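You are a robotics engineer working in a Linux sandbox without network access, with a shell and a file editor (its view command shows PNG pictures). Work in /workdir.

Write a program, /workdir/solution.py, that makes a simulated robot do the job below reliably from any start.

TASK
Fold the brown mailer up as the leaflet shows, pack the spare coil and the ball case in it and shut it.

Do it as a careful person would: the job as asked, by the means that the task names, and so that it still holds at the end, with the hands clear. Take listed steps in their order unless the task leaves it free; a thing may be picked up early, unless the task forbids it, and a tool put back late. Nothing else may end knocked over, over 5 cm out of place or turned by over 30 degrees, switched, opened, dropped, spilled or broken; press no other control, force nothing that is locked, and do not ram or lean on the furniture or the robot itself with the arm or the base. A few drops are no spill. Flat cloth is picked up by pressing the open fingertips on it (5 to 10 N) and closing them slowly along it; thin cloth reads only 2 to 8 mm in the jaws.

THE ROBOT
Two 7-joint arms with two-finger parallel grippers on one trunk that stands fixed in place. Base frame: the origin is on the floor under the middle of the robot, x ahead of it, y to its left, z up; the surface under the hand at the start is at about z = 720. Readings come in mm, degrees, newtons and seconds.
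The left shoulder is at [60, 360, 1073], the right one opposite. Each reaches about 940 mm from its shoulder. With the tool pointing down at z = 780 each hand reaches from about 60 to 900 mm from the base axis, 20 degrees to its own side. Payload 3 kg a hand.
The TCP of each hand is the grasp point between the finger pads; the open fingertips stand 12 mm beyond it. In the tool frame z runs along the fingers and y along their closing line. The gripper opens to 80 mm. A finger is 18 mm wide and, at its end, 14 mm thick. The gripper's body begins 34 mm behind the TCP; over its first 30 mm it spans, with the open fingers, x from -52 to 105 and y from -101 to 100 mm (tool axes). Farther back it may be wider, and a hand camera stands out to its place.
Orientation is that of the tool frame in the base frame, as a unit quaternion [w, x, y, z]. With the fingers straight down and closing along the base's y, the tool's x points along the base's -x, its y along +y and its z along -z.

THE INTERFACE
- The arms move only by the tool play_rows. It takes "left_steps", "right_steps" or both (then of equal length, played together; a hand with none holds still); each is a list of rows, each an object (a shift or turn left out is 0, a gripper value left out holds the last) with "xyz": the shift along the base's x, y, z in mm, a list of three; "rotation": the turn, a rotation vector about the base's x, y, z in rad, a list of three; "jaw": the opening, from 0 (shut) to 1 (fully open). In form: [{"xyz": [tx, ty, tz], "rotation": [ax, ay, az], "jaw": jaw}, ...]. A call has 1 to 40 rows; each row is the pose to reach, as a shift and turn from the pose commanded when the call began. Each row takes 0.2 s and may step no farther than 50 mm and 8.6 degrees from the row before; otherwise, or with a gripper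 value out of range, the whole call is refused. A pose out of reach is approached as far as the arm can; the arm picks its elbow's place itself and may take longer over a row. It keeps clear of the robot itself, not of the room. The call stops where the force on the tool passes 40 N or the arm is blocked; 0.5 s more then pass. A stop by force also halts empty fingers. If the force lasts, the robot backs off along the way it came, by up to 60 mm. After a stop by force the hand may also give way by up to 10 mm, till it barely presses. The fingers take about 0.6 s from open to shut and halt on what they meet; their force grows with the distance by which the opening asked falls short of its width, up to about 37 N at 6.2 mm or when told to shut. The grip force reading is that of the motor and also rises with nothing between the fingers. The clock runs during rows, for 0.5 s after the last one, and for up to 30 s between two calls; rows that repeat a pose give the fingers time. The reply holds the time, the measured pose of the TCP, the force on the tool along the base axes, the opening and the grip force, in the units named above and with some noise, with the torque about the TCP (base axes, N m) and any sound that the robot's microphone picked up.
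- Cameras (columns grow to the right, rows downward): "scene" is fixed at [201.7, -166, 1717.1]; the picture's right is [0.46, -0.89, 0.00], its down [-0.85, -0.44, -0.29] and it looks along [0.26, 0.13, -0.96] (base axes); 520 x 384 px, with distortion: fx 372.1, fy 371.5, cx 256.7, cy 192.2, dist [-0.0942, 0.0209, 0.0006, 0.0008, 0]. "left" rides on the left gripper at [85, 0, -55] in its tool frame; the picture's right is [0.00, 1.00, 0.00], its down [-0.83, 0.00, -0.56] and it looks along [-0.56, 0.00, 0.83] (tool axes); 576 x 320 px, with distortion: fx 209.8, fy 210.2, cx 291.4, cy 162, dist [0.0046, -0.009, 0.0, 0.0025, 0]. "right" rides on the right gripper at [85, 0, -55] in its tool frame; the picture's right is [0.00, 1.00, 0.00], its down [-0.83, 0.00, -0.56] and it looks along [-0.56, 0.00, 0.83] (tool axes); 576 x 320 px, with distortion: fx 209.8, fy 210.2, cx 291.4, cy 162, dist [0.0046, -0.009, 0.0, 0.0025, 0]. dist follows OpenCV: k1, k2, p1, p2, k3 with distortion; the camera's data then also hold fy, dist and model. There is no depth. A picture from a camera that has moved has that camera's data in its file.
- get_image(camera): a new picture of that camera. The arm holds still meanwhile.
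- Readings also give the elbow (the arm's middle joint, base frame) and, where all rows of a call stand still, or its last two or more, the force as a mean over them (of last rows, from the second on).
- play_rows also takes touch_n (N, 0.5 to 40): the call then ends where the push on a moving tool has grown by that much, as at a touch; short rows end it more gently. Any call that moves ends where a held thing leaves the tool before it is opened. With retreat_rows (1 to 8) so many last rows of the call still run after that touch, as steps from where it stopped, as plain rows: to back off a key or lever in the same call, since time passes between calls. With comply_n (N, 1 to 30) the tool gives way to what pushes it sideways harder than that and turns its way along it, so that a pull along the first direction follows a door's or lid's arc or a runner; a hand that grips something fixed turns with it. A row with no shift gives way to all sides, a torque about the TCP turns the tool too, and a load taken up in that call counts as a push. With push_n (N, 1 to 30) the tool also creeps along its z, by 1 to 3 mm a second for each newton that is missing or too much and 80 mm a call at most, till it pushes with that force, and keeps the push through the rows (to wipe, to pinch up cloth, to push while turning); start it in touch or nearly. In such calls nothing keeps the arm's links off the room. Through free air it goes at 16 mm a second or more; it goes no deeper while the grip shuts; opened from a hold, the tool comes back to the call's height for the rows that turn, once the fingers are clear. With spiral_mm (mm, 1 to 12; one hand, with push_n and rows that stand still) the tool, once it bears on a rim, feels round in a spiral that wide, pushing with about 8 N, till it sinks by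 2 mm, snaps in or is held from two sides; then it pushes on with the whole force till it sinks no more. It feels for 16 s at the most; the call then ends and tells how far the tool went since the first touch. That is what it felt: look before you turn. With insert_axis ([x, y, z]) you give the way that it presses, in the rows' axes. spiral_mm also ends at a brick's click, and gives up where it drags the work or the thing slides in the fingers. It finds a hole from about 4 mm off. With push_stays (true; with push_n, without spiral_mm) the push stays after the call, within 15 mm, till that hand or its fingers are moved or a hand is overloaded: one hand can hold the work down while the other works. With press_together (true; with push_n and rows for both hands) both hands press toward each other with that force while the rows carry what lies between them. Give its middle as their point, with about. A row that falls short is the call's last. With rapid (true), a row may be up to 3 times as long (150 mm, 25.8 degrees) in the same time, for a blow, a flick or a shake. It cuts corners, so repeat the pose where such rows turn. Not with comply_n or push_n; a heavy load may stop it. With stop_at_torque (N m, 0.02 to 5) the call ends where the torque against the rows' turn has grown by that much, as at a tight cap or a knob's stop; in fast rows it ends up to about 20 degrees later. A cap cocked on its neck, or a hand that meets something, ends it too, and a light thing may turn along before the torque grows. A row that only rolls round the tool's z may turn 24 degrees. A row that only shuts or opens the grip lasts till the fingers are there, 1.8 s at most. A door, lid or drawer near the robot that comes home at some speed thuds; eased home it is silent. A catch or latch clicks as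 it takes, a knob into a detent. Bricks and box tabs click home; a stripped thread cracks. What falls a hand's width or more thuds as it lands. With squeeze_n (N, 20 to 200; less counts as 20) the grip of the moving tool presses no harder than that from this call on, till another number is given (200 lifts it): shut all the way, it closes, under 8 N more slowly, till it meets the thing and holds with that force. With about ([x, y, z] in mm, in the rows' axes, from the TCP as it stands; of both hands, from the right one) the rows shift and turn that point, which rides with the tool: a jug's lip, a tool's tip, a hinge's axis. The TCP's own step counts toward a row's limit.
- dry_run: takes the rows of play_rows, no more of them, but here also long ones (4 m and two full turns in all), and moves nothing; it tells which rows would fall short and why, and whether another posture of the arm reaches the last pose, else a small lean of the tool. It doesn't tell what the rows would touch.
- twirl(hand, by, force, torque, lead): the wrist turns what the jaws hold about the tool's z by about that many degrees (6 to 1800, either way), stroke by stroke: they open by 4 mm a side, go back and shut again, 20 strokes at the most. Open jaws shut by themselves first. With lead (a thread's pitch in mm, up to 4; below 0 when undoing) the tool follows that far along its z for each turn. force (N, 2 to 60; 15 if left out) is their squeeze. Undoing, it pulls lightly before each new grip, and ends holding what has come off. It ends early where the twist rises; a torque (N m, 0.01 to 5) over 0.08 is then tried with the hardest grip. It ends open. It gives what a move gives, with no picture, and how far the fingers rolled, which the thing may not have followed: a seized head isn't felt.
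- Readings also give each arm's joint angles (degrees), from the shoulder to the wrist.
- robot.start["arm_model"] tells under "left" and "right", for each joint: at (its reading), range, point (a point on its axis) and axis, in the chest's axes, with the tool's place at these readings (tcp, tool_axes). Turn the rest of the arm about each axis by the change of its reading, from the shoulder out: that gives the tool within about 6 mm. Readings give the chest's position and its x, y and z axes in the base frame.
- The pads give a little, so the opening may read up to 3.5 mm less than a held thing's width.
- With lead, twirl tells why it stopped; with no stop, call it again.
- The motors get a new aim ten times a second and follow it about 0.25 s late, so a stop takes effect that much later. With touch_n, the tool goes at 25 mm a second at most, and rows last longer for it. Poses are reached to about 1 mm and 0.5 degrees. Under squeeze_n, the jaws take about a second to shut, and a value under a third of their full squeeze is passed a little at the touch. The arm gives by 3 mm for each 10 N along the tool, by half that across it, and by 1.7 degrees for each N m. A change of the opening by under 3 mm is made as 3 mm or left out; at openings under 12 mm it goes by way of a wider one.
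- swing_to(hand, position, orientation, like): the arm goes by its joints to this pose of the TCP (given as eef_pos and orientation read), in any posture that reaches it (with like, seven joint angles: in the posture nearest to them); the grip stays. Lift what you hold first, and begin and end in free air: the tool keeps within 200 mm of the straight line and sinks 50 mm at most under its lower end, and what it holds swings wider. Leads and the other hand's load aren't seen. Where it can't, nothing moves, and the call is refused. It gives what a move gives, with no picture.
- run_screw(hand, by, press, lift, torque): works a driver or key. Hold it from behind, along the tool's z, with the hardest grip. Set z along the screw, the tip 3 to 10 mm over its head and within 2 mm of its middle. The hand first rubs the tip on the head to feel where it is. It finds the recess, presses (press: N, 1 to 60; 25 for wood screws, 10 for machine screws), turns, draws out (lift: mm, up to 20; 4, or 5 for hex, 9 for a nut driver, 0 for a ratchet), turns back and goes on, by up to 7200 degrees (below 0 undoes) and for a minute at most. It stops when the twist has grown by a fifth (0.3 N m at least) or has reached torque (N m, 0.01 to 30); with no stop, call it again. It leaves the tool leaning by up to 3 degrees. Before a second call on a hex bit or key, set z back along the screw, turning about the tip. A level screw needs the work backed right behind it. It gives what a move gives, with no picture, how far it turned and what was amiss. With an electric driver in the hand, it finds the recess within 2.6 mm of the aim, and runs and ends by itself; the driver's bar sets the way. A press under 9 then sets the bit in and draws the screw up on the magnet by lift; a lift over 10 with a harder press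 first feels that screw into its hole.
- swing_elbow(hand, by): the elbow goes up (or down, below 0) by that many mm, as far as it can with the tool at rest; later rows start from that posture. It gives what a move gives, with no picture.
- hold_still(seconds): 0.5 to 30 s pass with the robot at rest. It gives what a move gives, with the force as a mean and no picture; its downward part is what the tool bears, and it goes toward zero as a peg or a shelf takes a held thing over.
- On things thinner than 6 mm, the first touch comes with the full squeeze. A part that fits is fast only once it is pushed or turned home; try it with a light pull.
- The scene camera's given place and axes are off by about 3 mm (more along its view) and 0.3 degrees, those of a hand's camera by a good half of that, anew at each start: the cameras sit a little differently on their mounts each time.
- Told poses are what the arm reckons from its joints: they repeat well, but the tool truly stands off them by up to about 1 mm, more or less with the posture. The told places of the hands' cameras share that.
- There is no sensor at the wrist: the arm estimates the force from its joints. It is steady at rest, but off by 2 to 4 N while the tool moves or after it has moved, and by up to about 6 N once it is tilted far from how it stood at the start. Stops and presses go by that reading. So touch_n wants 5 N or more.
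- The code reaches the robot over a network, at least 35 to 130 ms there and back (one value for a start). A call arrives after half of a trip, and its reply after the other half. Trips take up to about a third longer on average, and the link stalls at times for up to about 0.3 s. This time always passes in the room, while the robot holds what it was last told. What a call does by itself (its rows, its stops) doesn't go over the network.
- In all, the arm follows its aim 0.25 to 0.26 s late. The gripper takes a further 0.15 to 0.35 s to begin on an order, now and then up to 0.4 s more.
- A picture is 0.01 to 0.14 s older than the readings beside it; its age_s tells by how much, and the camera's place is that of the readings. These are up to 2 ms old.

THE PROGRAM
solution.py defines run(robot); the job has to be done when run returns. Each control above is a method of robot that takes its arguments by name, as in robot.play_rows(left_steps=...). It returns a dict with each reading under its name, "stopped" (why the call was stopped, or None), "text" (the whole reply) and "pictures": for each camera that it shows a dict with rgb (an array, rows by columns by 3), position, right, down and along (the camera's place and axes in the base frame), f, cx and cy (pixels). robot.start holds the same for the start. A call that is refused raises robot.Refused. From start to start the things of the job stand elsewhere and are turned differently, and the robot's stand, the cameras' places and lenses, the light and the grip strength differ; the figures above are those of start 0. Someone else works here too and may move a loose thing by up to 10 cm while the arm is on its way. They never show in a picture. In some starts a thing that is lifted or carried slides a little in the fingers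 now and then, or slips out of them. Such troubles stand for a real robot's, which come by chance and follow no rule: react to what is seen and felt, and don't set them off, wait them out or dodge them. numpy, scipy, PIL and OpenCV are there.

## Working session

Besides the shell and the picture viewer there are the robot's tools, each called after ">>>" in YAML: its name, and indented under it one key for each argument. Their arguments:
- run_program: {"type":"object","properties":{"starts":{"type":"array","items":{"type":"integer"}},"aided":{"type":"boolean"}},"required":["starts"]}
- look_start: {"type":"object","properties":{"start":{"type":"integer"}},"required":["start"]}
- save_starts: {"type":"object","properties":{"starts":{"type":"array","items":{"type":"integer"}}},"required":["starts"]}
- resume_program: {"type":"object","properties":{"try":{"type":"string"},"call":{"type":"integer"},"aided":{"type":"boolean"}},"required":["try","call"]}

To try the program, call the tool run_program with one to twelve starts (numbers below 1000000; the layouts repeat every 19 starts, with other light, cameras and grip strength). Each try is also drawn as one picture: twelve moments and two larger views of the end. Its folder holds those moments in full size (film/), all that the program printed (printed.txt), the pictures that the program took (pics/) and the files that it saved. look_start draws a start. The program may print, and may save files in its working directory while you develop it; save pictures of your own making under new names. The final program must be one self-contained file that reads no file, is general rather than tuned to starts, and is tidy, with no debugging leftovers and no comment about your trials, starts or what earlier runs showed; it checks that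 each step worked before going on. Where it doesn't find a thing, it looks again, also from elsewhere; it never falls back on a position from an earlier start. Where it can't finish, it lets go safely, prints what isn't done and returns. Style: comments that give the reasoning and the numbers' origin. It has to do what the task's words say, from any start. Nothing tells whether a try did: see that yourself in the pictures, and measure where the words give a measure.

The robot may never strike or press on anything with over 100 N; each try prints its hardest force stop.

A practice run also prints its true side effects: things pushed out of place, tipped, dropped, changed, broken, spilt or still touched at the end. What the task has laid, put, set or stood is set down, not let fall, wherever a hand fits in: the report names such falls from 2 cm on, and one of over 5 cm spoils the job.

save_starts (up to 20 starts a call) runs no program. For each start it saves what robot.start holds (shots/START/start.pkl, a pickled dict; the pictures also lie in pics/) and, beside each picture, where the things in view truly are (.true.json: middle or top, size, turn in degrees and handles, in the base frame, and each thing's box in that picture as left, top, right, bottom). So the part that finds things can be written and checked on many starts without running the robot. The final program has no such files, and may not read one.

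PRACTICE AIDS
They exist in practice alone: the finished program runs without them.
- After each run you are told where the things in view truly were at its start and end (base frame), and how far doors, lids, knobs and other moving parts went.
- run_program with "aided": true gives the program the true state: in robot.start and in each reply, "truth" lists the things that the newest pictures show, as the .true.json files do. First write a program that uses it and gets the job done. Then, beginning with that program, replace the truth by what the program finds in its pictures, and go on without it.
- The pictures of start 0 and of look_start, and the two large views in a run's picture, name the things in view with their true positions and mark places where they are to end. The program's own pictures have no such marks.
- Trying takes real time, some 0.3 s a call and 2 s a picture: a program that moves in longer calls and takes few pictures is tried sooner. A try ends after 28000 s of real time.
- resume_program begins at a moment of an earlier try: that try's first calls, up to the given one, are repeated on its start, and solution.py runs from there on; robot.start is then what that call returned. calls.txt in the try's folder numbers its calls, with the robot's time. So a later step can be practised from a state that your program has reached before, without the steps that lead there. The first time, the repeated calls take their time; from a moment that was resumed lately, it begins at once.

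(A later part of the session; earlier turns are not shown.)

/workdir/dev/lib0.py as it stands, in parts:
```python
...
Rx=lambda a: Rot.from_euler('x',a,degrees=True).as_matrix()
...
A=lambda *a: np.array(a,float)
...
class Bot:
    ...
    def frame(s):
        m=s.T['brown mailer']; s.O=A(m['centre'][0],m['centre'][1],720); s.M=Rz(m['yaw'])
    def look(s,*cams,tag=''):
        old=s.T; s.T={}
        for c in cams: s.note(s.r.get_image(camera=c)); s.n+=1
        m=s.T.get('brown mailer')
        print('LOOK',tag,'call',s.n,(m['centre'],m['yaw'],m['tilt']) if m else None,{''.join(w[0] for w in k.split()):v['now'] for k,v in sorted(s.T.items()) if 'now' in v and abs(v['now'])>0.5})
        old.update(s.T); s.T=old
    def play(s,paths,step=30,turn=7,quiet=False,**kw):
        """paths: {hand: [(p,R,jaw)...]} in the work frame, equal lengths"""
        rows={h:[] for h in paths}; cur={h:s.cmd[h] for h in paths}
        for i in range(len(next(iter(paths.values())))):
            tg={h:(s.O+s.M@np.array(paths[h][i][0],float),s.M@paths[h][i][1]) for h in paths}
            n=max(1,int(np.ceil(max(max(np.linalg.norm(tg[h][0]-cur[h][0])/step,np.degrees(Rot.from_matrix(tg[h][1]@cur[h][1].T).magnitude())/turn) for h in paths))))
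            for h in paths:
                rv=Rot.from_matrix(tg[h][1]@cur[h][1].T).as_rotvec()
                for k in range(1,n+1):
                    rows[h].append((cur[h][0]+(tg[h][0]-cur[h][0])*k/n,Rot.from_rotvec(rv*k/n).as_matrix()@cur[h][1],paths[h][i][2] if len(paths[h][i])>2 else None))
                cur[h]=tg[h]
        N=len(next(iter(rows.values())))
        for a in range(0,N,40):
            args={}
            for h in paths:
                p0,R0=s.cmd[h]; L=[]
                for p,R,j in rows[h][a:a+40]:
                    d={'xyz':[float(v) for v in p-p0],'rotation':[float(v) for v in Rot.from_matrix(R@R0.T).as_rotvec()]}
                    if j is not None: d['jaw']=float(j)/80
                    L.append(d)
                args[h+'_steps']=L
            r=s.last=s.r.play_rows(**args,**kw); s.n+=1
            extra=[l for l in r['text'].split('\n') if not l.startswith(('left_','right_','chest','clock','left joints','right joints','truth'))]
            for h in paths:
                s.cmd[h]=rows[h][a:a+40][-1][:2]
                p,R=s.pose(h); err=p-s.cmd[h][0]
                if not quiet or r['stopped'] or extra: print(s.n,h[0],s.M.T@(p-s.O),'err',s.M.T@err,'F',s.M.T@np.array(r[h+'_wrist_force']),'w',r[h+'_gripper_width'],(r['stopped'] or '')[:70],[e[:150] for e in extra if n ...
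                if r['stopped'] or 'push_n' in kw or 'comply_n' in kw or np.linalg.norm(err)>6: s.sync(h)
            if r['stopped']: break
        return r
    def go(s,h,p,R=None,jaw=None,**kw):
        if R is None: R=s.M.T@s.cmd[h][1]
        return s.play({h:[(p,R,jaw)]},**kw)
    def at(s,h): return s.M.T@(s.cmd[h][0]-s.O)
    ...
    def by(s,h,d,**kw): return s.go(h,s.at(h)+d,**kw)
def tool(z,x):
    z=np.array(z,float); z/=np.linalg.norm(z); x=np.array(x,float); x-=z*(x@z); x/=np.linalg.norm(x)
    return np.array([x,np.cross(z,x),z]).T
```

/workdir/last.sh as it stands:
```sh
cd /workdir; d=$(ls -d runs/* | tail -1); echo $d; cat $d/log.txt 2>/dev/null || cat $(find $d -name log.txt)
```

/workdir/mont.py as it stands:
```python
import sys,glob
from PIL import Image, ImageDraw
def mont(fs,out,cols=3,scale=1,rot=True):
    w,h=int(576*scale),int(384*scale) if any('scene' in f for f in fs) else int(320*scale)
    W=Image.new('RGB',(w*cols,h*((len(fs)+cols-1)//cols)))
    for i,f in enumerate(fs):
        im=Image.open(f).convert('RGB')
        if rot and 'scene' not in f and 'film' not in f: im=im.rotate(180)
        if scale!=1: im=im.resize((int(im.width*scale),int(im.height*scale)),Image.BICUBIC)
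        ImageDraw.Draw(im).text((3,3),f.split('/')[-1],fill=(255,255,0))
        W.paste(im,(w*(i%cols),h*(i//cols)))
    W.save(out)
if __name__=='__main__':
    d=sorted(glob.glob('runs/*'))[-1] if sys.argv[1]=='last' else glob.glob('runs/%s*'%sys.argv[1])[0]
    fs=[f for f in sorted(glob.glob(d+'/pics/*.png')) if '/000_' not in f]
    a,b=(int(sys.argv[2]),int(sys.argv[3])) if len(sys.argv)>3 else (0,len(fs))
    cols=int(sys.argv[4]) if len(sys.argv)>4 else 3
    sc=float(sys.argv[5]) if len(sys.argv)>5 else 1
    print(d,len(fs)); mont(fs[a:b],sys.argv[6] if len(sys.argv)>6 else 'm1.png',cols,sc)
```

```bash
cd /workdir; ./last.sh; python3 mont.py last 0 12 4 0.6
```

```text
runs/005_start0
1 r [67.4  0.5 22.1] err [-2.6  0.5  8.1] F [1.2 0.4 4.8] w 5.1 stopped in row 17 (right hand): the force on the tool passed its limit ['stops so far: 1, the hardest at 40 N']
1 l [-239.8   -0.5   17. ] err [ 0.2 -0.5  4. ] F [ 0.2 -0.2  0. ] w 0.0 stopped in row 17 (right hand): the force on the tool passed its limit ['stops so far: 1, the hardest at 40 N']
2 l [-231.8   -0.1   12.6] err [ 0.2 -0.1 -0.2] F [-2.2 -0.2  0.9] w 0.0  ['stops so far: 1, the hardest at 40 N']
3 l [-228.1   -0.    12.8] err [-0.1 -0.   0. ] F [-2.7 -0.9  0. ] w 0.0  ['stops so far: 1, the hardest at 40 N']
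4 l [-226.6    0.1   12.7] err [ 0.4  0.1 -0.1] F [-3.4  0.2 -0.3] w 0.0  ['stops so far: 1, the hardest at 40 N']
5 l [-225.9   -0.1   12.7] err [ 0.1 -0.1 -0.1] F [-5.5  0.  -0.2] w 0.0  ['stops so far: 1, the hardest at 40 N']
6 l [-225.3   -0.3   18.5] err [ 0.3 -0.3  0.5] F [-4.1 -0.3 -1.7] w 0.0  ['stops so far: 1, the hardest at 40 N']
LOOK  call 7 ([381.0, -64.0, 721.0], -97.0, 0) {'liw': 0.7, 'low': 1.8, 'lwt': 0.9, 'riw': 0.7, 'rwt': -0.7}
8 l [-223.9   -0.1   23.5] err [ 0.7 -0.1  0.3] F [-0.8 -0.  -2.5] w 0.0  ['stops so far: 1, the hardest at 40 N']
LOOK  call 9 ([381.0, -65.0, 721.0], -97.0, 0) {'liw': 1.5, 'low': 1.7, 'lwt': 1.6, 'riw': 0.7, 'rwt': -0.7}
10 l [-220.6    0.5   33.5] err [0.8 0.5 0.2] F [-1.4 -0.7 -1.9] w 0.0  ['stops so far: 1, the hardest at 40 N']
LOOK  call 11 ([381.0, -65.0, 721.0], -97.0, 0) {'liw': 1.3, 'lwt': 1.2, 'riw': 0.7, 'rwt': -0.7}
12 l [-215.4    0.4   43.1] err [1.1 0.4 0.3] F [-3.1  0.7 -1.4] w 0.0  ['stops so far: 1, the hardest at 40 N']
LOOK  call 13 ([381.0, -65.0, 721.0], -97.0, 0) {'liw': 1.3, 'lwt': 1.2, 'riw': 0.7, 'rwt': -0.7}
14 l [-209.2   -0.1   52. ] err [ 0.7 -0.1  0.6] F [-2.9  0.4 -1.2] w 0.0  ['stops so far: 1, the hardest at 40 N']
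LOOK  call 15 ([381.0, -65.0, 721.0], -97.0, 0) {'liw': 1.3, 'lwt': 1.2, 'riw': 0.7, 'rwt': -0.7}
16 l [-201.6   -0.1   58.9] err [ 0.5 -0.1  0.1] F [-2.3  0.6 -1.3] w 0.0  ['stops so far: 1, the hardest at 40 N']
LOOK  call 17 ([381.0, -65.0, 721.0], -97.0, 0) {'liw': 1.3, 'lwt': 1.2, 'riw': 0.7, 'rwt': -0.7}
18 l [-193.2    0.1   65.6] err [-0.2  0.1  0.8] F [-1.4 -1.8 -1.5] w 0.0  ['stops so far: 1, the hardest at 40 N']
LOOK  call 19 ([381.0, -65.0, 721.0], -97.0, 0) {'liw': 1.3, 'lwt': 1.2, 'riw': 0.7, 'rwt': -0.7}
20 l [-177.6    0.4   65.4] err [0.4 0.4 0.6] F [-2.4 -0.4 -0.8] w 0.0  ['stops so far: 1, the hardest at 40 N']
LOOK  call 21 ([381.0, -65.0, 721.0], -97.0, 0) {'liw': 1.3, 'lwt': 1.2, 'riw': 0.7, 'rwt': -0.7}
22 l [-217.4    0.5   65.6] err [0.6 0.5 0.8] F [1.7 0.4 0. ] w 0.0  ['stops so far: 1, the hardest at 40 N']
LOOK  call 23 ([381.0, -65.0, 721.0], -97.0, 0) {'liw': 1.3, 'lwt': 1.2, 'riw': 0.7, 'rwt': -0.7}
LOOK  call 24 ([381.0, -65.0, 721.0], -97.0, 0) {'liw': 1.3, 'lwt': 1.2, 'riw': 0.7, 'rwt': -0.7}
runs/005_start0 10
```

View /workdir/m1.png

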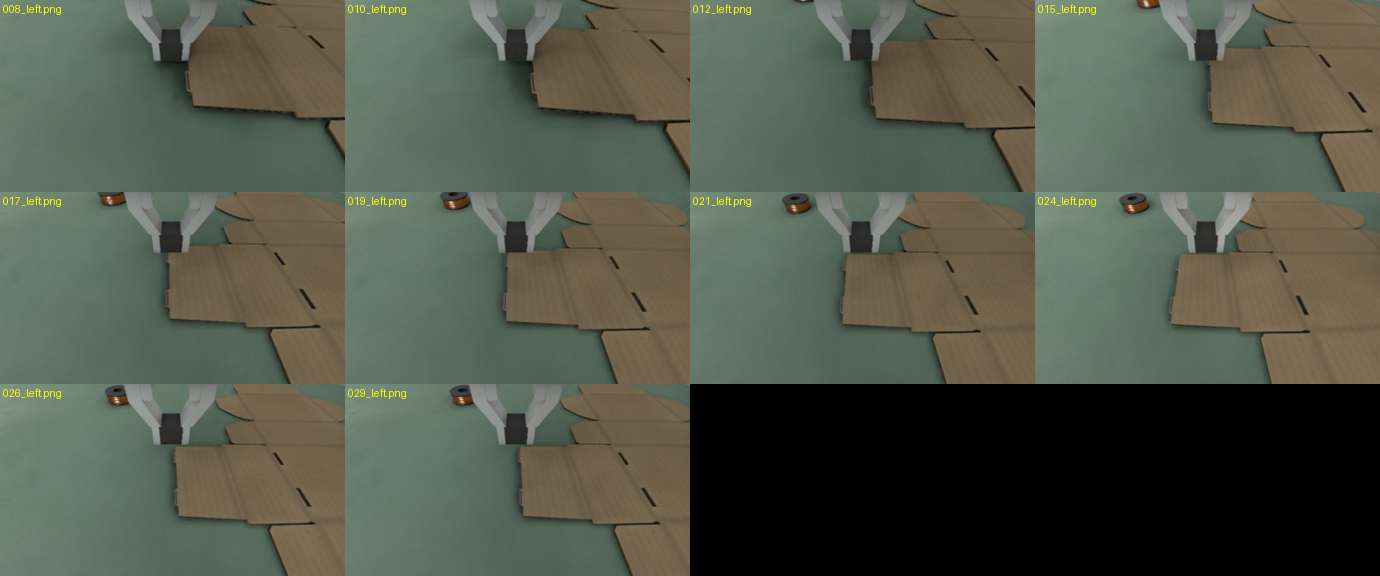

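```bash
cd /workdir; sed -i "s/e.startswith('stopped')/e.startswith('stop')/; s/r\['stopped'\] or extra: print/r['stopped']: print/" dev/lib0.py
cat > dev/e1.py <<'E'
def run(robot):
    b=Bot(robot); b.frame()
    Dr=tool([-.5,0,-.866],[-1,0,0])
    D=tool([0,0,-1],[1,0,0])
    b.play({'right':[([90,0,120],Dr,0),([50,0,30],Dr),([50,0,20],Dr)],'left':[([-230,0,120],D,0),([-240,0,25],D),([-240,0,16],D)]})
    b.play({'right':[([50,0,20],Dr)]*8},push_n=20,push_stays=True)
    b.go('left',[-228,0,12.8])
    b.go('left',[-224,0,12.8])
    for i in range(3): b.by('left',A(1,0,0))
    p0=b.at('left')
    for a in (3,6,10,15,20,30,40,50,60):
        t=np.radians(a)
        b.go('left',p0+A(120*(1-np.cos(t))+a/10,0,120*np.sin(t)),step=3)
        b.look('left','right')
    b.by('left',A(25,0,0)); b.look('left','right')
    b.by('left',A(-100,0,0)); b.look('left','right')
    robot.hold_still(seconds=5); b.look('left','right')
E
cat dev/lib0.py dev/e1.py > solution.py
```

```text
(no output)
```

>>> run_program:
  starts: [0]
  aided: true

```text
start 0: the program ran to its end; ended at 35 s after 43 calls; force stops 0; side effects: spares is still touched; picture: runs/006_start0/film.png
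truly, at the start (base frame, mm): brown mailer middle [381.0, -61.0, 721.0], turned -98.0 degrees; spare coil middle [616.0, 228.0, 729.0], turned 70.0 degrees; brown mailer inside top [385.0, -62.0, 723.0], turned -98.0 degrees; ball case middle [493.0, -387.0, 729.0], turned -76.0 degrees; brown mailer left lid wing middle [557.0, 15.0, 721.0], turned to 0.0 degrees (shut 90.0, open 0.0); brown mailer left back ear middle [476.0, 35.0, 721.0], turned to 0.0 degrees (shut 90.0, open 0.0); brown mailer left inner wall middle [405.0, 123.0, 721.0], turned to 0.0 degrees (shut 90.0, open 0.0); brown mailer left wall top middle [401.0, 90.0, 721.0], turned to 0.0 degrees (shut 90.0, open 0.0); brown mailer left outer wall middle [396.0, 57.0, 721.0], turned to -0.0 degrees (shut 90.0, open 0.0); leaflet middle [806.0, -38.0, 853.0], turned -97.0 degrees; brown mailer lid middle [544.0, -83.0, 721.0], turned to -0.0 degrees (shut 90.0, open 0.0); brown mailer back wall middle [463.0, -72.0, 721.0], turned to -0.0 degrees (shut 90.0, open 0.0); brown mailer right lid wing middle [531.0, -181.0, 721.0], turned to 0.0 degrees (shut 90.0, open 0.0); brown mailer tuck flap middle [621.0, -93.0, 721.0], turned to -0.0 degrees (shut 90.0, open 0.0); brown mailer right inner wall middle [356.0, -246.0, 721.0], turned to 0.0 degrees (shut 90.0, open 0.0); brown mailer right back ear middle [447.0, -179.0, 721.0], turned to 0.0 degrees (shut 90.0, open 0.0)
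truly, at the end (base frame, mm): brown mailer middle [381.0, -60.0, 721.0], turned -98.0 degrees; spare coil middle [616.0, 228.0, 729.0], turned 70.0 degrees; brown mailer inside top [385.0, -61.0, 723.0], turned -98.0 degrees; brown mailer right outer wall middle [366.0, -178.0, 722.0], turned to 0.0 degrees (shut 90.0, open 0.0); brown mailer front wall middle [300.0, -49.0, 722.0], turned to 0.1 degrees (shut 90.0, open 0.0); brown mailer back wall middle [464.0, -71.0, 721.0], turned to 0.0 degrees (shut 90.0, open 0.0); brown mailer right front ear middle [286.0, -157.0, 722.0], turned to 0.0 degrees (shut 90.0, open 0.0); brown mailer right back ear middle [448.0, -178.0, 722.0], turned to 0.0 degrees (shut 90.0, open 0.0); brown mailer left inner wall middle [406.0, 124.0, 722.0], turned to -1.2 degrees (shut 90.0, open 0.0); brown mailer left wall top middle [402.0, 91.0, 722.0], turned to 2.1 degrees (shut 90.0, open 0.0); brown mailer left outer wall middle [397.0, 58.0, 721.0], turned to -0.0 degrees (shut 90.0, open 0.0); brown mailer lid middle [545.0, -82.0, 722.0], turned to -0.0 degrees (shut 90.0, open 0.0); brown mailer right lid wing middle [532.0, -180.0, 722.0], turned to 0.0 degrees (shut 90.0, open 0.0); brown mailer left front ear middle [315.0, 57.0, 722.0], turned to -0.0 degrees (shut 90.0, open 0.0); brown mailer left back ear middle [477.0, 36.0, 722.0], turned to 0.0 degrees (shut 90.0, open 0.0); brown mailer left lid wing middle [558.0, 17.0, 722.0], turned to -0.0 degrees (shut 90.0, open 0.0)
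truly, parts that move: brown mailer left lid wing turns from 90 (shut) to 0 (open) degrees: 0 at the start, 0 to 0 on the way, -0 at the end; brown mailer left back ear turns from 90 (shut) to 0 (open) degrees: 0 at the start, 0 to 0 on the way, 0 at the end; brown mailer left inner wall turns from 90 (shut) to 0 (open) degrees: 0 at the start, -1.2 to 14.4 on the way, -1.2 at the end; brown mailer left wall top turns from 90 (shut) to 0 (open) degrees: 0 at the start, 0 to 15.5 on the way, 2.1 at the end; brown mailer left outer wall turns from 90 (shut) to 0 (open) degrees: -0 at the start, -0 to 4.1 on the way, -0 at the end; brown mailer lid turns from 90 (shut) to 0 (open) degrees: -0 at the start, -0 to -0 on the way, -0 at the end; brown mailer back wall turns from 90 (shut) to 0 (open) degrees: -0 at the start, -0 to -0 on the way, 0 at the end; brown mailer right lid wing turns from 90 (shut) to 0 (open) degrees: 0 at the start, 0 to 0 on the way, 0 at the end
```

```bash
cd /workdir; ./last.sh; python3 mont.py last 0 24 6 0.5
```

```text
runs/006_start0
1 r [50.   0.1 19.3] err [-0.   0.1 -0.7] F [ 0.5 -0.3  1.6] w 0.0  
1 l [-240.4   -0.4   16.1] err [-0.4 -0.4  0.1] F [-0.7  0.6  0.9] w 0.0  
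2 r [48.3  0.2 17.8] err [-1.7  0.2 -2.2] F [ 6.1 -2.3 18.4] w 0.0  
3 l [-228.4   -0.9   12.8] err [-0.4 -0.9  0. ] F [-2.5 -1.   0.3] w 0.0  
4 l [-224.3   -0.3   13.1] err [-0.3 -0.3  0.3] F [-4.   0.7  0. ] w 0.0  
5 l [-224.3   -0.4   13.1] err [-1.3 -0.4  0.3] F [-6.  -0.7  0.6] w 0.0  
6 l [-224.2   -0.4   13.1] err [-2.2 -0.4  0.3] F [-9.6  0.1  0.7] w 0.0  
7 l [-224.1   -0.5   13.1] err [-3.1 -0.5  0.3] F [-12.7   0.4   1. ] w 0.0  
8 l [-223.9   -0.9   18.4] err [-3.3 -0.9 -0.7] F [-10.4   1.9  -0.3] w 0.0  
LOOK  call 10 ([381.0, -61.0, 721.0], -98.0, 0) {'liw': 1.2, 'low': 1.1, 'lwt': 1.3}
11 l [-222.9   -0.5   25.5] err [-3.2 -0.5  0.2] F [-10.2   1.4  -0.1] w 0.0  
LOOK  call 13 ([381.0, -61.0, 721.0], -98.0, 0) {'liw': 5.8, 'lwt': 5.7}
14 l [-220.9   -0.3   33.3] err [-2.7 -0.3 -0.3] F [-8.8 -0.4 -0.3] w 0.0  
LOOK  call 16 ([381.0, -61.0, 721.0], -98.0, 0) {'liw': 9.5, 'lwt': 9.5}
17 l [-216.8   -0.6   44.4] err [-1.4 -0.6  0.5] F [-6.5 -1.4 -1.2] w 0.0  
LOOK  call 19 ([381.0, -61.0, 721.0], -98.0, 0) {'liw': 13.4, 'low': 1.2, 'lwt': 13.6}
20 l [-212.9   -0.2   53.5] err [-1.2 -0.2 -0.3] F [-5.3  0.2  0.1] w 0.0  
LOOK  call 22 ([381.0, -61.0, 721.0], -98.0, 0) {'liw': 14.4, 'low': 4.0, 'lwt': 15.5}
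23 l [-201.9    0.1   73. ] err [0.  0.1 0.2] F [-1.  -0.  -1.2] w 0.0  
LOOK  call 25 ([381.0, -61.0, 721.0], -98.0, 0) {'liw': -1.2, 'lwt': 2.0}
26 l [-189.2   -0.    90. ] err [-0.3 -0.   0.1] F [-1.2  0.9 -0.5] w 0.0  
LOOK  call 28 ([381.0, -61.0, 721.0], -98.0, 0) {'liw': -1.2, 'lwt': 2.0}
29 l [-173.1   -0.3  105.4] err [-0.  -0.3  0.7] F [-2.1 -0.8 -0.9] w 0.0  
LOOK  call 31 ([381.0, -61.0, 721.0], -98.0, 0) {'liw': -1.2, 'lwt': 2.0}
32 l [-155.2   -0.4  117.1] err [-0.2 -0.4  0.4] F [-2.   0.1 -1.1] w 0.0  
LOOK  call 34 ([381.0, -61.0, 721.0], -98.0, 0) {'liw': -1.2, 'lwt': 2.0}
35 l [-129.8   -0.6  116.9] err [ 0.2 -0.6  0.2] F [-3.  -0.1 -0.7] w 0.0  
LOOK  call 37 ([381.0, -61.0, 721.0], -98.0, 0) {'liw': -1.2, 'lwt': 2.0}
38 l [-229.6   -0.7  116.9] err [ 0.4 -0.7  0.2] F [-0.8  0.8 -0.5] w 0.0  
LOOK  call 40 ([381.0, -60.0, 721.0], -98.0, 0) {'liw': -1.2, 'lwt': 2.0}
LOOK  call 42 ([381.0, -60.0, 721.0], -98.0, 0) {'liw': -1.2, 'lwt': 2.1}
runs/006_start0 24
```

View /workdir/m1.png

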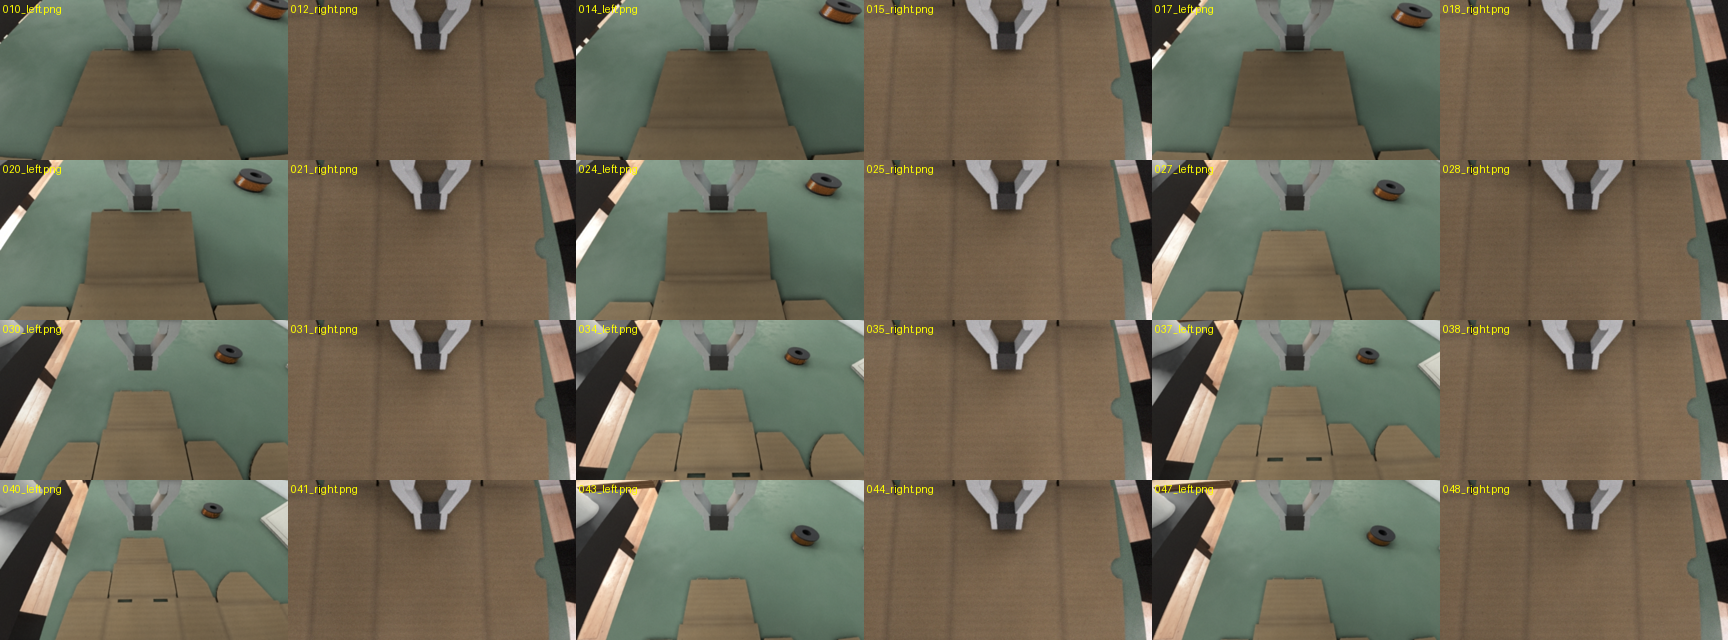

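```bash
cd /workdir; 
cat > dev/e1.py <<'E'
def run(robot):
    b=Bot(robot); b.frame()
    Dl=tool([0,-.6,-.8],[0,-1,0])
    D=tool([0,0,-1],[0,-1,0])
    b.play({'left':[([0,70,150],Dl,0),([0,40,30],Dl),([0,40,20],Dl)],'right':[([30,-160,150],D,0),([30,-130,25],D),([30,-130,16],D)]})
    b.play({'left':[([0,40,20],Dl)]*8},push_n=20,push_stays=True)
    b.go('right',[30,-125,12.8])
    b.go('right',[30,-120,12.8],step=2)
    def arc(a,r=58.5):
        t=np.radians(a); return A(30,-52.4-9-r*np.cos(t),12.8+r*np.sin(t))
    for a in (10,20,30,40):
        b.play({'right':[(arc(x),D) for x in (a-7.5,a-5,a-2.5,a)]})
        b.look('left')
    def poke(a,h=25):
        t=np.radians(a); return A(30,-52.4-9-1.5/np.sin(t)-(h-1.5)/np.tan(t),h+12)
    b.go('right',[30,-100,40],step=3); b.look('left')
    for a in (60,75,90,105,120):
        b.go('right',poke(a,40),step=5); b.look('left')
        b.go('right',[30,-125,30],step=8); b.look('left',tag='rel')
    robot.hold_still(seconds=10); b.look('left')
    robot.hold_still(seconds=30); b.look('left','scene')
E
cat dev/lib0.py dev/e1.py > solution.py
```

```text
(no output)
```

>>> run_program:
  starts: [5]
  aided: true

```text
start 5: the program ran to its end; ended at 86 s after 39 calls; force stops 0; side effects: spares is still touched; picture: runs/007_start5/film.png
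truly, at the start (base frame, mm): brown mailer middle [447.0, -53.0, 721.0], turned -8.0 degrees; spare coil middle [482.0, 386.0, 729.0], turned -85.0 degrees; brown mailer inside top [447.0, -49.0, 723.0], turned -8.0 degrees; ball case middle [458.0, -287.0, 729.0], turned 129.0 degrees; brown mailer tuck flap middle [482.0, 187.0, 721.0], turned to -0.0 degrees (shut 90.0, open 0.0); brown mailer right lid wing middle [569.0, 96.0, 721.0], turned to 0.0 degrees (shut 90.0, open 0.0); brown mailer lid middle [471.0, 110.0, 721.0], turned to -0.0 degrees (shut 90.0, open 0.0); brown mailer right back ear middle [566.0, 12.0, 721.0], turned to 0.0 degrees (shut 90.0, open 0.0); brown mailer back wall middle [459.0, 29.0, 721.0], turned to -0.0 degrees (shut 90.0, open 0.0); brown mailer left lid wing middle [373.0, 124.0, 721.0], turned to 0.0 degrees (shut 90.0, open 0.0); leaflet middle [820.0, 39.0, 853.0], turned -89.0 degrees; brown mailer right front ear middle [542.0, -149.0, 721.0], turned to -0.0 degrees (shut 90.0, open 0.0); brown mailer left back ear middle [352.0, 44.0, 721.0], turned to 0.0 degrees (shut 90.0, open 0.0); brown mailer right outer wall middle [565.0, -70.0, 721.0], turned to -0.0 degrees (shut 90.0, open 0.0); brown mailer right wall top middle [598.0, -75.0, 721.0], turned to 0.0 degrees (shut 90.0, open 0.0); filament spool middle [820.0, -415.0, 752.0], turned -90.0 degrees
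truly, at the end (base frame, mm): brown mailer middle [449.0, -57.0, 721.0], turned -8.0 degrees; brown mailer inside top [450.0, -53.0, 723.0], turned -8.0 degrees; ball case middle [458.0, -287.0, 729.0], turned 129.0 degrees; brown mailer back wall middle [461.0, 26.0, 722.0], turned to 0.1 degrees (shut 90.0, open 0.0); brown mailer front wall middle [437.0, -138.0, 726.0], turned to 8.7 degrees (shut 90.0, open 0.0); brown mailer right front ear middle [544.0, -152.0, 726.0], turned to -0.0 degrees (shut 90.0, open 0.0); brown mailer right back ear middle [567.0, 9.0, 722.0], turned to 0.0 degrees (shut 90.0, open 0.0); brown mailer left back ear middle [354.0, 39.0, 722.0], turned to 0.0 degrees (shut 90.0, open 0.0); brown mailer right outer wall middle [567.0, -73.0, 722.0], turned to 0.0 degrees (shut 90.0, open 0.0); brown mailer left outer wall middle [331.0, -40.0, 722.0], turned to 0.0 degrees (shut 90.0, open 0.0); brown mailer left front ear middle [331.0, -122.0, 726.0], turned to -0.0 degrees (shut 90.0, open 0.0); brown mailer right wall top middle [600.0, -78.0, 722.0], turned to -0.0 degrees (shut 90.0, open 0.0); brown mailer left wall top middle [298.0, -35.0, 722.0], turned to -0.0 degrees (shut 90.0, open 0.0); brown mailer left lid wing middle [374.0, 120.0, 722.0], turned to -0.0 degrees (shut 90.0, open 0.0); brown mailer right inner wall middle [633.0, -83.0, 722.0], turned to -0.0 degrees (shut 90.0, open 0.0); brown mailer left inner wall middle [265.0, -30.0, 722.0], turned to -0.0 degrees (shut 90.0, open 0.0)
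truly, parts that move: brown mailer tuck flap turns from 90 (shut) to 0 (open) degrees: -0 at the start, -0 to -0 on the way, -0 at the end; brown mailer right lid wing turns from 90 (shut) to 0 (open) degrees: 0 at the start, 0 to 0 on the way, -0 at the end; brown mailer lid turns from 90 (shut) to 0 (open) degrees: -0 at the start, -0.1 to -0 on the way, -0.1 at the end; brown mailer right back ear turns from 90 (shut) to 0 (open) degrees: 0 at the start, 0 to 0 on the way, 0 at the end; brown mailer back wall turns from 90 (shut) to 0 (open) degrees: -0 at the start, -0 to 0.4 on the way, 0.1 at the end; brown mailer left lid wing turns from 90 (shut) to 0 (open) degrees: 0 at the start, 0 to 0 on the way, -0 at the end; brown mailer right front ear turns from 90 (shut) to 0 (open) degrees: -0 at the start, -0 to -0 on the way, -0 at the end; brown mailer left back ear turns from 90 (shut) to 0 (open) degrees: 0 at the start, 0 to 0 on the way, 0 at the end
```

```bash
cd /workdir; ./last.sh; python3 mont.py last 0 24 6 0.5
```

```text
runs/007_start5
1 l [ 0.1 39.6 19.7] err [ 0.1 -0.4 -0.3] F [-0.9  0.8  1.6] w 0.0  
1 r [  30.1 -129.7   16.2] err [0.1 0.3 0.2] F [ 0.2 -0.7  1.4] w 0.0  
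2 l [ 0.8 35.5 17.1] err [ 0.8 -4.5 -2.9] F [-3.6  6.2 18.4] w 0.0  
3 r [  30.2 -125.    12.8] err [ 0.2 -0.   0. ] F [ 0.7 -1.5 -0.5] w 0.0  
4 r [  30.  -123.8   13. ] err [ 0.  -3.8  0.2] F [  0.6 -10.6   1.7] w 0.0  
5 r [  29.9 -122.9   21.8] err [-0.1 -3.9 -1.2] F [  2.6 -11.8  -1.2] w 0.0  
LOOK  call 6 ([448.0, -55.0, 721.0], -8.0, 0) {'fw': 8.1}
7 r [  29.6 -121.1   31.6] err [-0.4 -4.7 -1.2] F [  0.1 -11.5  -0.6] w 0.0  
LOOK  call 8 ([448.0, -55.0, 722.0], -8.0, 0) {'fw': 15.6}
9 r [  29.7 -116.4   42. ] err [-0.3 -4.3 -0. ] F [  1.5 -12.7   1.6] w 0.0  
LOOK  call 10 ([448.0, -55.0, 721.0], -8.0, 0) {'fw': 26.1}
11 r [  29.7 -105.4   50.6] err [-0.3  0.8  0.2] F [0.5 1.5 0.7] w 0.0  
LOOK  call 12 ([448.0, -55.0, 721.0], -8.0, 0) {'fw': 8.7}
13 r [ 29.7 -99.4  40.2] err [-0.3  0.6  0.2] F [0.6 1.  1.6] w 0.0  
LOOK  call 14 ([448.0, -55.0, 721.0], -8.0, 0) {'fw': 8.7}
15 r [ 29.6 -84.2  52.1] err [-0.4  1.2  0.1] F [ 1.   0.7 -0.3] w 0.0  
LOOK  call 16 ([448.0, -55.0, 721.0], -8.0, 0) {'fw': 8.7}
17 r [  29.6 -124.8   29.7] err [-0.4  0.2 -0.3] F [-0.7 -0.4 -0.1] w 0.0  
LOOK rel call 18 ([449.0, -55.0, 721.0], -8.0, 0) {'fw': 8.7}
19 r [ 29.4 -73.2  51.6] err [-0.6  0.  -0.4] F [-1.  -2.3 -0.5] w 0.0  
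LOOK  call 20 ([449.0, -55.0, 721.0], -8.0, 0) {'fw': 8.7}
21 r [  29.7 -124.9   30. ] err [-0.3  0.1  0. ] F [-0.1  0.4  1.4] w 0.0  
LOOK rel call 22 ([449.0, -55.0, 721.0], -8.0, 0) {'fw': 8.7}
23 r [ 29.5 -61.9  51.8] err [-0.5  1.  -0.2] F [ 1.9 -0.2  0.2] w 0.0  
LOOK  call 24 ([449.0, -55.0, 721.0], -8.0, 0) {'fw': 8.7}
25 r [  29.8 -124.5   30. ] err [-0.2  0.5  0. ] F [0.7 0.1 0. ] w 0.0  
LOOK rel call 26 ([449.0, -56.0, 721.0], -8.0, 0) {'fw': 8.7}
27 r [ 29.6 -52.   52.1] err [-0.4  0.7  0.1] F [-1.5  1.   0.5] w 0.0  
LOOK  call 28 ([449.0, -56.0, 721.0], -8.0, 0) {'fw': 8.7}
29 r [  29.5 -124.5   29.9] err [-0.5  0.5 -0.1] F [0.  0.  1.4] w 0.0  
LOOK rel call 30 ([449.0, -56.0, 721.0], -8.0, 0) {'fw': 8.7}
31 r [ 29.8 -40.3  52. ] err [-0.2  0.6  0. ] F [-1.  -1.7  2.3] w 0.0  
LOOK  call 32 ([449.0, -56.0, 721.0], -8.0, 0) {'fw': 8.7}
33 r [  29.8 -124.3   30.2] err [-0.2  0.7  0.2] F [ 0.2 -1.2  0.8] w 0.0  
LOOK rel call 34 ([449.0, -56.0, 721.0], -8.0, 0) {'fw': 8.7}
LOOK  call 35 ([449.0, -56.0, 721.0], -8.0, 0) {'fw': 8.7}
LOOK  call 37 ([449.0, -57.0, 721.0], -8.0, 0) {'fw': 8.7}
runs/007_start5 18
```

View /workdir/m1.png

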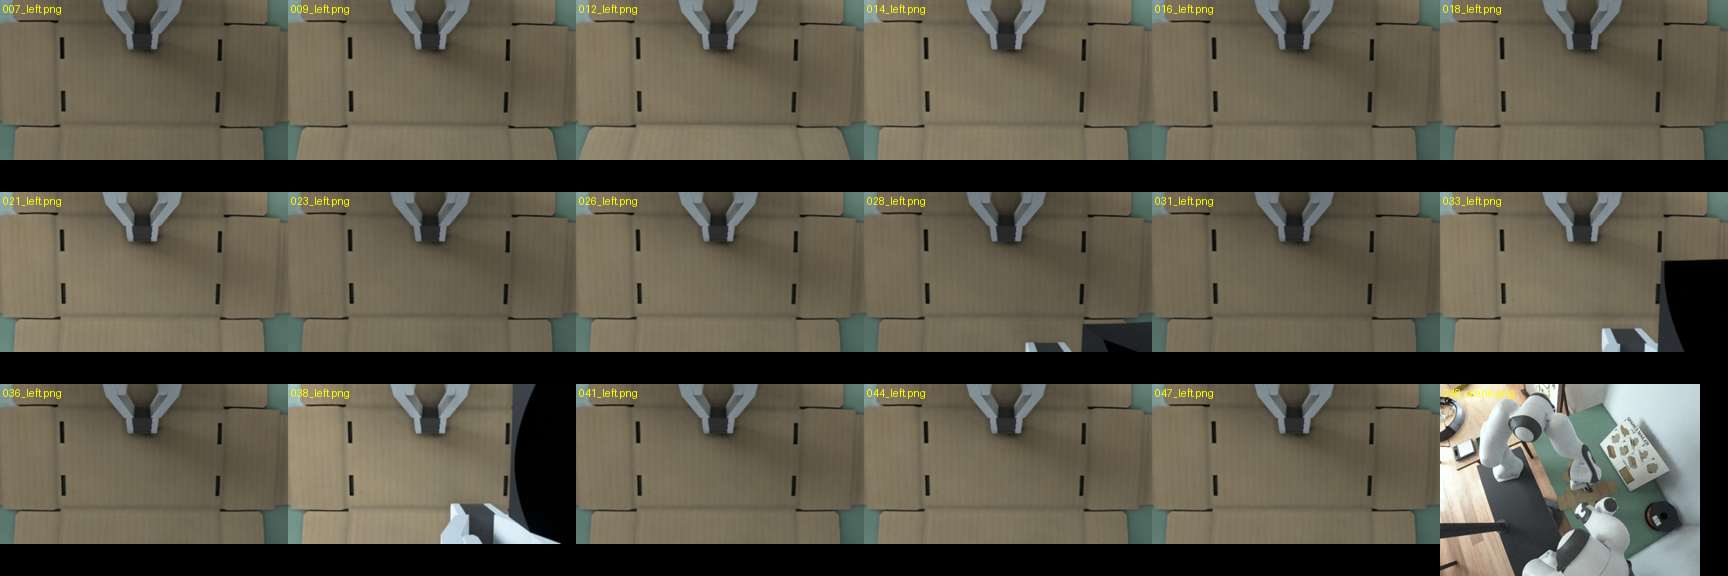

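```bash
cd /workdir; 
cat > dev/e1.py <<'E'
def run(robot):
    b=Bot(robot); b.frame()
    Dl=tool([0,-.5,-.866],[0,-1,0])
    def fin(y,z,lean,x=30):
        R=Rx(lean)@tool([0,0,-1],[0,-1,0])
        return (A(x,y,z)-R@A(-9,0,12),R)
    D=fin(0,0,0)[1]
    b.play({'left':[([0,70,150],Dl,0),([0,45,30],Dl),([0,45,20],Dl)],'right':[([30,-160,150],D,0),fin(-122,15,0),fin(-122,4,0)]})
    b.play({'left':[([0,45,14],Dl)]},step=2)
    b.play({'right':[fin(-117,0.3,0),fin(-111,0.3,0)]},step=3)
    def arc(a,r=58.5):
        t=np.radians(a); return fin(-52.4-r*np.cos(t),.3+r*np.sin(t)*(1-a/100),a*1.5)
    for a in (10,20):
        b.play({'right':[arc(x) for x in (a-7.5,a-5,a-2.5,a)]})
        b.look('left')
    def poke(a,h=25):
        t=np.radians(a); return fin(-52.4-1.5/np.sin(t)-(h-1.5)/np.tan(t),h,40)
    b.play({'right':[fin(-98,20,35)]},step=3); b.look('left')
    for a in (45,60,75,90,105,120,135):
        b.play({'right':[poke(a,25 if a<70 else 35)]},step=5); b.look('left')
        b.play({'right':[fin(-125 if a<80 else -100,18,40)]},step=8); b.look('left',tag='rel')
    robot.hold_still(seconds=10); b.look('left')
    robot.hold_still(seconds=30); b.look('left','scene')
E
cat dev/lib0.py dev/e1.py > solution.py
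```

```text
(no output)
```

>>> run_program:
  starts: [5]
  aided: true

```text
start 5: the program ran to its end; ended at 77 s after 42 calls; force stops 0; side effects: none; picture: runs/008_start5/film.png
truly, at the start (base frame, mm): brown mailer middle [447.0, -53.0, 721.0], turned -8.0 degrees; spare coil middle [482.0, 386.0, 729.0], turned -85.0 degrees; brown mailer inside top [447.0, -49.0, 723.0], turned -8.0 degrees; ball case middle [458.0, -287.0, 729.0], turned 129.0 degrees; brown mailer tuck flap middle [482.0, 187.0, 721.0], turned to -0.0 degrees (shut 90.0, open 0.0); brown mailer right lid wing middle [569.0, 96.0, 721.0], turned to 0.0 degrees (shut 90.0, open 0.0); brown mailer lid middle [471.0, 110.0, 721.0], turned to -0.0 degrees (shut 90.0, open 0.0); brown mailer right back ear middle [566.0, 12.0, 721.0], turned to 0.0 degrees (shut 90.0, open 0.0); brown mailer back wall middle [459.0, 29.0, 721.0], turned to -0.0 degrees (shut 90.0, open 0.0); brown mailer left lid wing middle [373.0, 124.0, 721.0], turned to 0.0 degrees (shut 90.0, open 0.0); leaflet middle [820.0, 39.0, 853.0], turned -89.0 degrees; brown mailer right front ear middle [542.0, -149.0, 721.0], turned to -0.0 degrees (shut 90.0, open 0.0); brown mailer left back ear middle [352.0, 44.0, 721.0], turned to 0.0 degrees (shut 90.0, open 0.0); brown mailer right outer wall middle [565.0, -70.0, 721.0], turned to -0.0 degrees (shut 90.0, open 0.0); brown mailer right wall top middle [598.0, -75.0, 721.0], turned to 0.0 degrees (shut 90.0, open 0.0); filament spool middle [820.0, -415.0, 752.0], turned -90.0 degrees
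truly, at the end (base frame, mm): brown mailer middle [448.0, -51.0, 722.0], turned -8.0 degrees; brown mailer inside top [449.0, -47.0, 723.0], turned -8.0 degrees; brown mailer back wall middle [460.0, 31.0, 721.0], turned to 0.0 degrees (shut 90.0, open 0.0); brown mailer front wall middle [437.0, -133.0, 722.0], turned to 1.0 degrees (shut 90.0, open 0.0); brown mailer right outer wall middle [566.0, -68.0, 722.0], turned to 0.0 degrees (shut 90.0, open 0.0); brown mailer right front ear middle [544.0, -147.0, 722.0], turned to 0.0 degrees (shut 90.0, open 0.0); brown mailer left back ear middle [353.0, 45.0, 722.0], turned to 0.0 degrees (shut 90.0, open 0.0); brown mailer right back ear middle [566.0, 15.0, 722.0], turned to 0.0 degrees (shut 90.0, open 0.0); brown mailer lid middle [471.0, 112.0, 722.0], turned to 0.1 degrees (shut 90.0, open 0.0); brown mailer left outer wall middle [330.0, -34.0, 722.0], turned to 0.0 degrees (shut 90.0, open 0.0); brown mailer left front ear middle [330.0, -117.0, 722.0], turned to -0.0 degrees (shut 90.0, open 0.0); brown mailer right wall top middle [600.0, -72.0, 722.0], turned to -0.0 degrees (shut 90.0, open 0.0); brown mailer left lid wing middle [373.0, 126.0, 722.0], turned to 0.0 degrees (shut 90.0, open 0.0); brown mailer right lid wing middle [569.0, 98.0, 722.0], turned to 0.0 degrees (shut 90.0, open 0.0); brown mailer left wall top middle [297.0, -30.0, 722.0], turned to -0.0 degrees (shut 90.0, open 0.0); brown mailer right inner wall middle [633.0, -77.0, 722.0], turned to -0.0 degrees (shut 90.0, open 0.0)
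truly, parts that move: brown mailer tuck flap turns from 90 (shut) to 0 (open) degrees: -0 at the start, -0 to -0 on the way, -0 at the end; brown mailer right lid wing turns from 90 (shut) to 0 (open) degrees: 0 at the start, 0 to 0 on the way, 0 at the end; brown mailer lid turns from 90 (shut) to 0 (open) degrees: -0 at the start, -0 to 0.1 on the way, 0.1 at the end; brown mailer right back ear turns from 90 (shut) to 0 (open) degrees: 0 at the start, 0 to 0 on the way, 0 at the end; brown mailer back wall turns from 90 (shut) to 0 (open) degrees: -0 at the start, -0 to 1.3 on the way, 0 at the end; brown mailer left lid wing turns from 90 (shut) to 0 (open) degrees: 0 at the start, 0 to 0 on the way, 0 at the end; brown mailer right front ear turns from 90 (shut) to 0 (open) degrees: -0 at the start, -0 to -0 on the way, 0 at the end; brown mailer left back ear turns from 90 (shut) to 0 (open) degrees: 0 at the start, 0 to 0 on the way, 0 at the end
```

```bash
cd /workdir; ./last.sh; python3 mont.py last 0 24 6 0.5
```

```text
runs/008_start5
1 l [-0.2 45.  19.8] err [-0.2  0.  -0.2] F [-0.1 -0.1  0.7] w 0.0  
1 r [  29.9 -130.5   16.1] err [-0.1  0.5  0.1] F [ 1.  -0.3  0.6] w 0.0  
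2 l [-0.2 44.8 17.2] err [-0.2 -0.2  3.2] F [-2.  -0.4  8.8] w 0.0  
3 r [  29.7 -121.8   12.8] err [-0.3 -1.8  0.5] F [ 0.9 -5.9  4.6] w 0.0  
4 r [  30.2 -122.3   19.3] err [ 0.2 -0.5  0.6] F [-0.3 -3.3 -2.5] w 0.0  
LOOK  call 5 ([448.0, -51.0, 723.0], -8.0, 1) {'bw': 1.3, 'fw': 2.6}
6 r [  28.  -117.6   23.1] err [-2.   3.5  0.9] F [ 0.2  0.  -0.1] w 0.0 stopped in row 4 (right hand): the arm was blocked (forearm on somethi ['the right forearm leant on something, up to 46 N', 'hardest press of base, trunk or arm so far: 38 N']
LOOK  call 7 ([448.0, -51.0, 721.0], -8.0, 0) {'fw': 1.0}
8 r [  26.8 -105.3   23.9] err [-3.2  7.  -0.8] F [-0.2  0.5 -0.6] w 0.0 stopped in row 2 (right hand): the arm was blocked (forearm on somethi ['the right forearm leant on something, up to 39 N', 'hardest press of base, trunk or arm so far: 38 N']
LOOK  call 9 ([448.0, -51.0, 721.0], -8.0, 0) {'fw': 1.0}
10 r [ 24.2 -89.1  25.1] err [-5.8  3.5 -3.3] F [ 1.9 -1.4  0.1] w 0.0 stopped in row 2 (right hand): the arm was blocked (forearm on somethi ['the right forearm leant on something, up to 39 N', 'hardest press of base, trunk or arm so far: 38 N']
LOOK  call 11 ([448.0, -51.0, 722.0], -8.0, 0) {'fw': 1.0}
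12 r [ 22.2 -80.7  25. ] err [-7.8 58.9  3.6] F [ 1.6 -0.3 -1.1] w 0.0 stopped in row 3 (right hand): the arm was blocked (forearm on somethi ['the right forearm leant on something, up to 37 N', 'hardest press of base, trunk or arm so far: 38 N']
LOOK rel call 13 ([448.0, -51.0, 722.0], -8.0, 0) {'fw': 1.0}
14 r [ 19.5 -64.   26.9] err [-10.5  18.3  -1.5] F [ 1.3 -0.6 -0.6] w 0.0 stopped in row 2 (right hand): the arm was blocked (forearm on somethi ['the right forearm leant on something, up to 55 N', 'hardest press of base, trunk or arm so far: 46 N']
LOOK  call 15 ([448.0, -51.0, 722.0], -8.0, 0) {'fw': 1.0}
16 r [ 18.2 -58.3  27.5] err [-11.8  81.3   6.1] F [0.7 0.7 0.3] w 0.0 stopped in row 3 (right hand): the arm was blocked (forearm on somethi ['the right forearm leant on something, up to 39 N', 'hardest press of base, trunk or arm so far: 46 N']
LOOK rel call 17 ([448.0, -51.0, 722.0], -8.0, 0) {'fw': 1.0}
18 r [ 20.6 -61.4  28.9] err [-9.4 16.1 -9.5] F [ 1.7 -0.7 -0.9] w 0.0 stopped in row 3 (right hand): the arm was blocked (forearm on somethi ['the right forearm leant on something, up to 26 N', 'hardest press of base, trunk or arm so far: 46 N']
LOOK  call 19 ([448.0, -51.0, 722.0], -8.0, 0) {'fw': 1.0}
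20 r [ 16.3 -48.1  29.7] err [-13.7  91.5   8.3] F [ 1.6  0.  -1.1] w 0.0 stopped in row 2 (right hand): the arm was blocked (forearm on somethi ['the right forearm leant on something, up to 34 N', 'hardest press of base, trunk or arm so far: 46 N']
LOOK rel call 21 ([448.0, -51.0, 722.0], -8.0, 0) {'fw': 1.0}
22 r [ 16.3 -38.8  33. ] err [-13.7  29.7  -5.4] F [ 1.7  0.3 -0.8] w 0.0 stopped in row 3 (right hand): the arm was blocked (forearm on somethi ['the right forearm leant on something, up to 18 N', 'hardest press of base, trunk or arm so far: 46 N']
LOOK  call 23 ([448.0, -51.0, 722.0], -8.0, 0) {'fw': 1.0}
24 r [ 14.9 -34.3  32.3] err [-15.1  80.3  10.9] F [ 0.5  0.8 -0.4] w 0.0 stopped in row 3 (right hand): the arm was blocked (forearm on somethi ['the right forearm leant on something, up to 29 N', 'hardest press of base, trunk or arm so far: 46 N']
LOOK rel call 25 ([448.0, -51.0, 722.0], -8.0, 0) {'fw': 1.0}
26 r [ 18.2 -39.5  33.5] err [-11.8  20.1  -4.9] F [ 0.4 -1.5 -1.6] w 0.0 stopped in row 3 (right hand): the arm was blocked (forearm on somethi ['the right forearm leant on something, up to 13 N', 'hardest press of base, trunk or arm so far: 46 N']
LOOK  call 27 ([448.0, -51.0, 722.0], -8.0, 0) {'fw': 1.0}
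28 r [ 15.8 -38.9  33.4] err [-14.2  75.7  12. ] F [ 1.  -0.2  0. ] w 0.0 stopped in row 2 (right hand): the arm was blocked (forearm on somethi ['the right forearm leant on something, up to 36 N', 'hardest press of base, trunk or arm so far: 46 N']
LOOK rel call 29 ([448.0, -51.0, 722.0], -8.0, 0) {'fw': 1.0}
30 r [ 12.9 -25.9  36.7] err [-17.1  23.5  -1.7] F [ 1.8 -5.3 -0.1] w 0.0 stopped in row 2 (right hand): the arm was blocked (forearm on somethi ['the right forearm leant on something, up to 46 N', 'hardest press of base, trunk or arm so far: 46 N']
LOOK  call 31 ([448.0, -51.0, 722.0], -8.0, 0) {'fw': 1.0}
32 r [ 11.8 -24.6  36.2] err [-18.2  90.   14.8] F [ 0.9 -3.2 -0.6] w 0.0 stopped in row 3 (right hand): the arm was blocked (forearm on somethi ['the right forearm leant on something, up to 24 N', 'hardest press of base, trunk or arm so far: 46 N']
LOOK rel call 33 ([448.0, -51.0, 722.0], -8.0, 0) {'fw': 1.0}
34 r [ 17.1 -23.9  39.7] err [-12.9  11.8   1.3] F [ 2.8 -2.1 -5.2] w 0.0 stopped in row 4 (right hand): the arm was blocked (forearm on somethi ['the right forearm leant on something, up to 40 N', 'hardest press of base, trunk or arm so far: 46 N']
LOOK  call 35 ([448.0, -51.0, 722.0], -8.0, 0) {'fw': 1.0}
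36 r [ 16.8 -21.6  41.5] err [-13.2  93.   20.1] F [ 3.5 -3.4 -2.9] w 0.0 stopped in row 2 (right hand): the arm was blocked (hand on the other  ['the right forearm leant on something, up to 44 N', 'hardest press of base, trunk or arm so far: 46 N']
LOOK rel call 37 ([448.0, -51.0, 722.0], -8.0, 0) {'fw': 1.0}
LOOK  call 38 ([448.0, -51.0, 722.0], -8.0, 0) {'fw': 1.0}
LOOK  call 40 ([448.0, -51.0, 722.0], -8.0, 0) {'fw': 1.0}
runs/008_start5 20
```

```bash
cd /workdir; ls runs/008_start5/film; python3 -c "
from PIL import Image
import glob
a=Image.open(sorted(glob.glob('runs/008_start5/pics/*scene.png'))[-1]).crop((130,80,420,384)).resize((725,760),Image.BICUBIC)
f=sorted(glob.glob('runs/003_start0/pics/*left.png'))
b=Image.open('runs/003_start0/pics/037_left.png').rotate(180).crop((200,0,400,170)).resize((800,680),Image.BICUBIC)
W=Image.new('RGB',(1525,760)); W.paste(a,(0,0)); W.paste(b,(725,0)); W.save('a.png')"; cat runs/003_start0/pics/037_left.json; grep -n "right_j\|right_el" runs/008_start5/printed.txt | head
```

```text
00_0s.png
01_6s.png
02_12s.png
03_12s.png
04_18s.png
05_25s.png
06_30s.png
07_46s.png
08_76s.png
09_76s.png
10_76s.png
11_77s.png
{"position": [495.4, 233.0, 954.2], "right": [1.0, -0.0005, -0.0003], "down": [0.0003, 0.0052, 1.0], "along": [-0.0005, -1.0, 0.0052], "f": 209.8, "cx": 291.4, "cy": 162.0, "fy": 210.2, "dist": [0.0046, -0.009, 0.0, 0.0025, 0], "model": "radial", "age_s": 0.043}
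```

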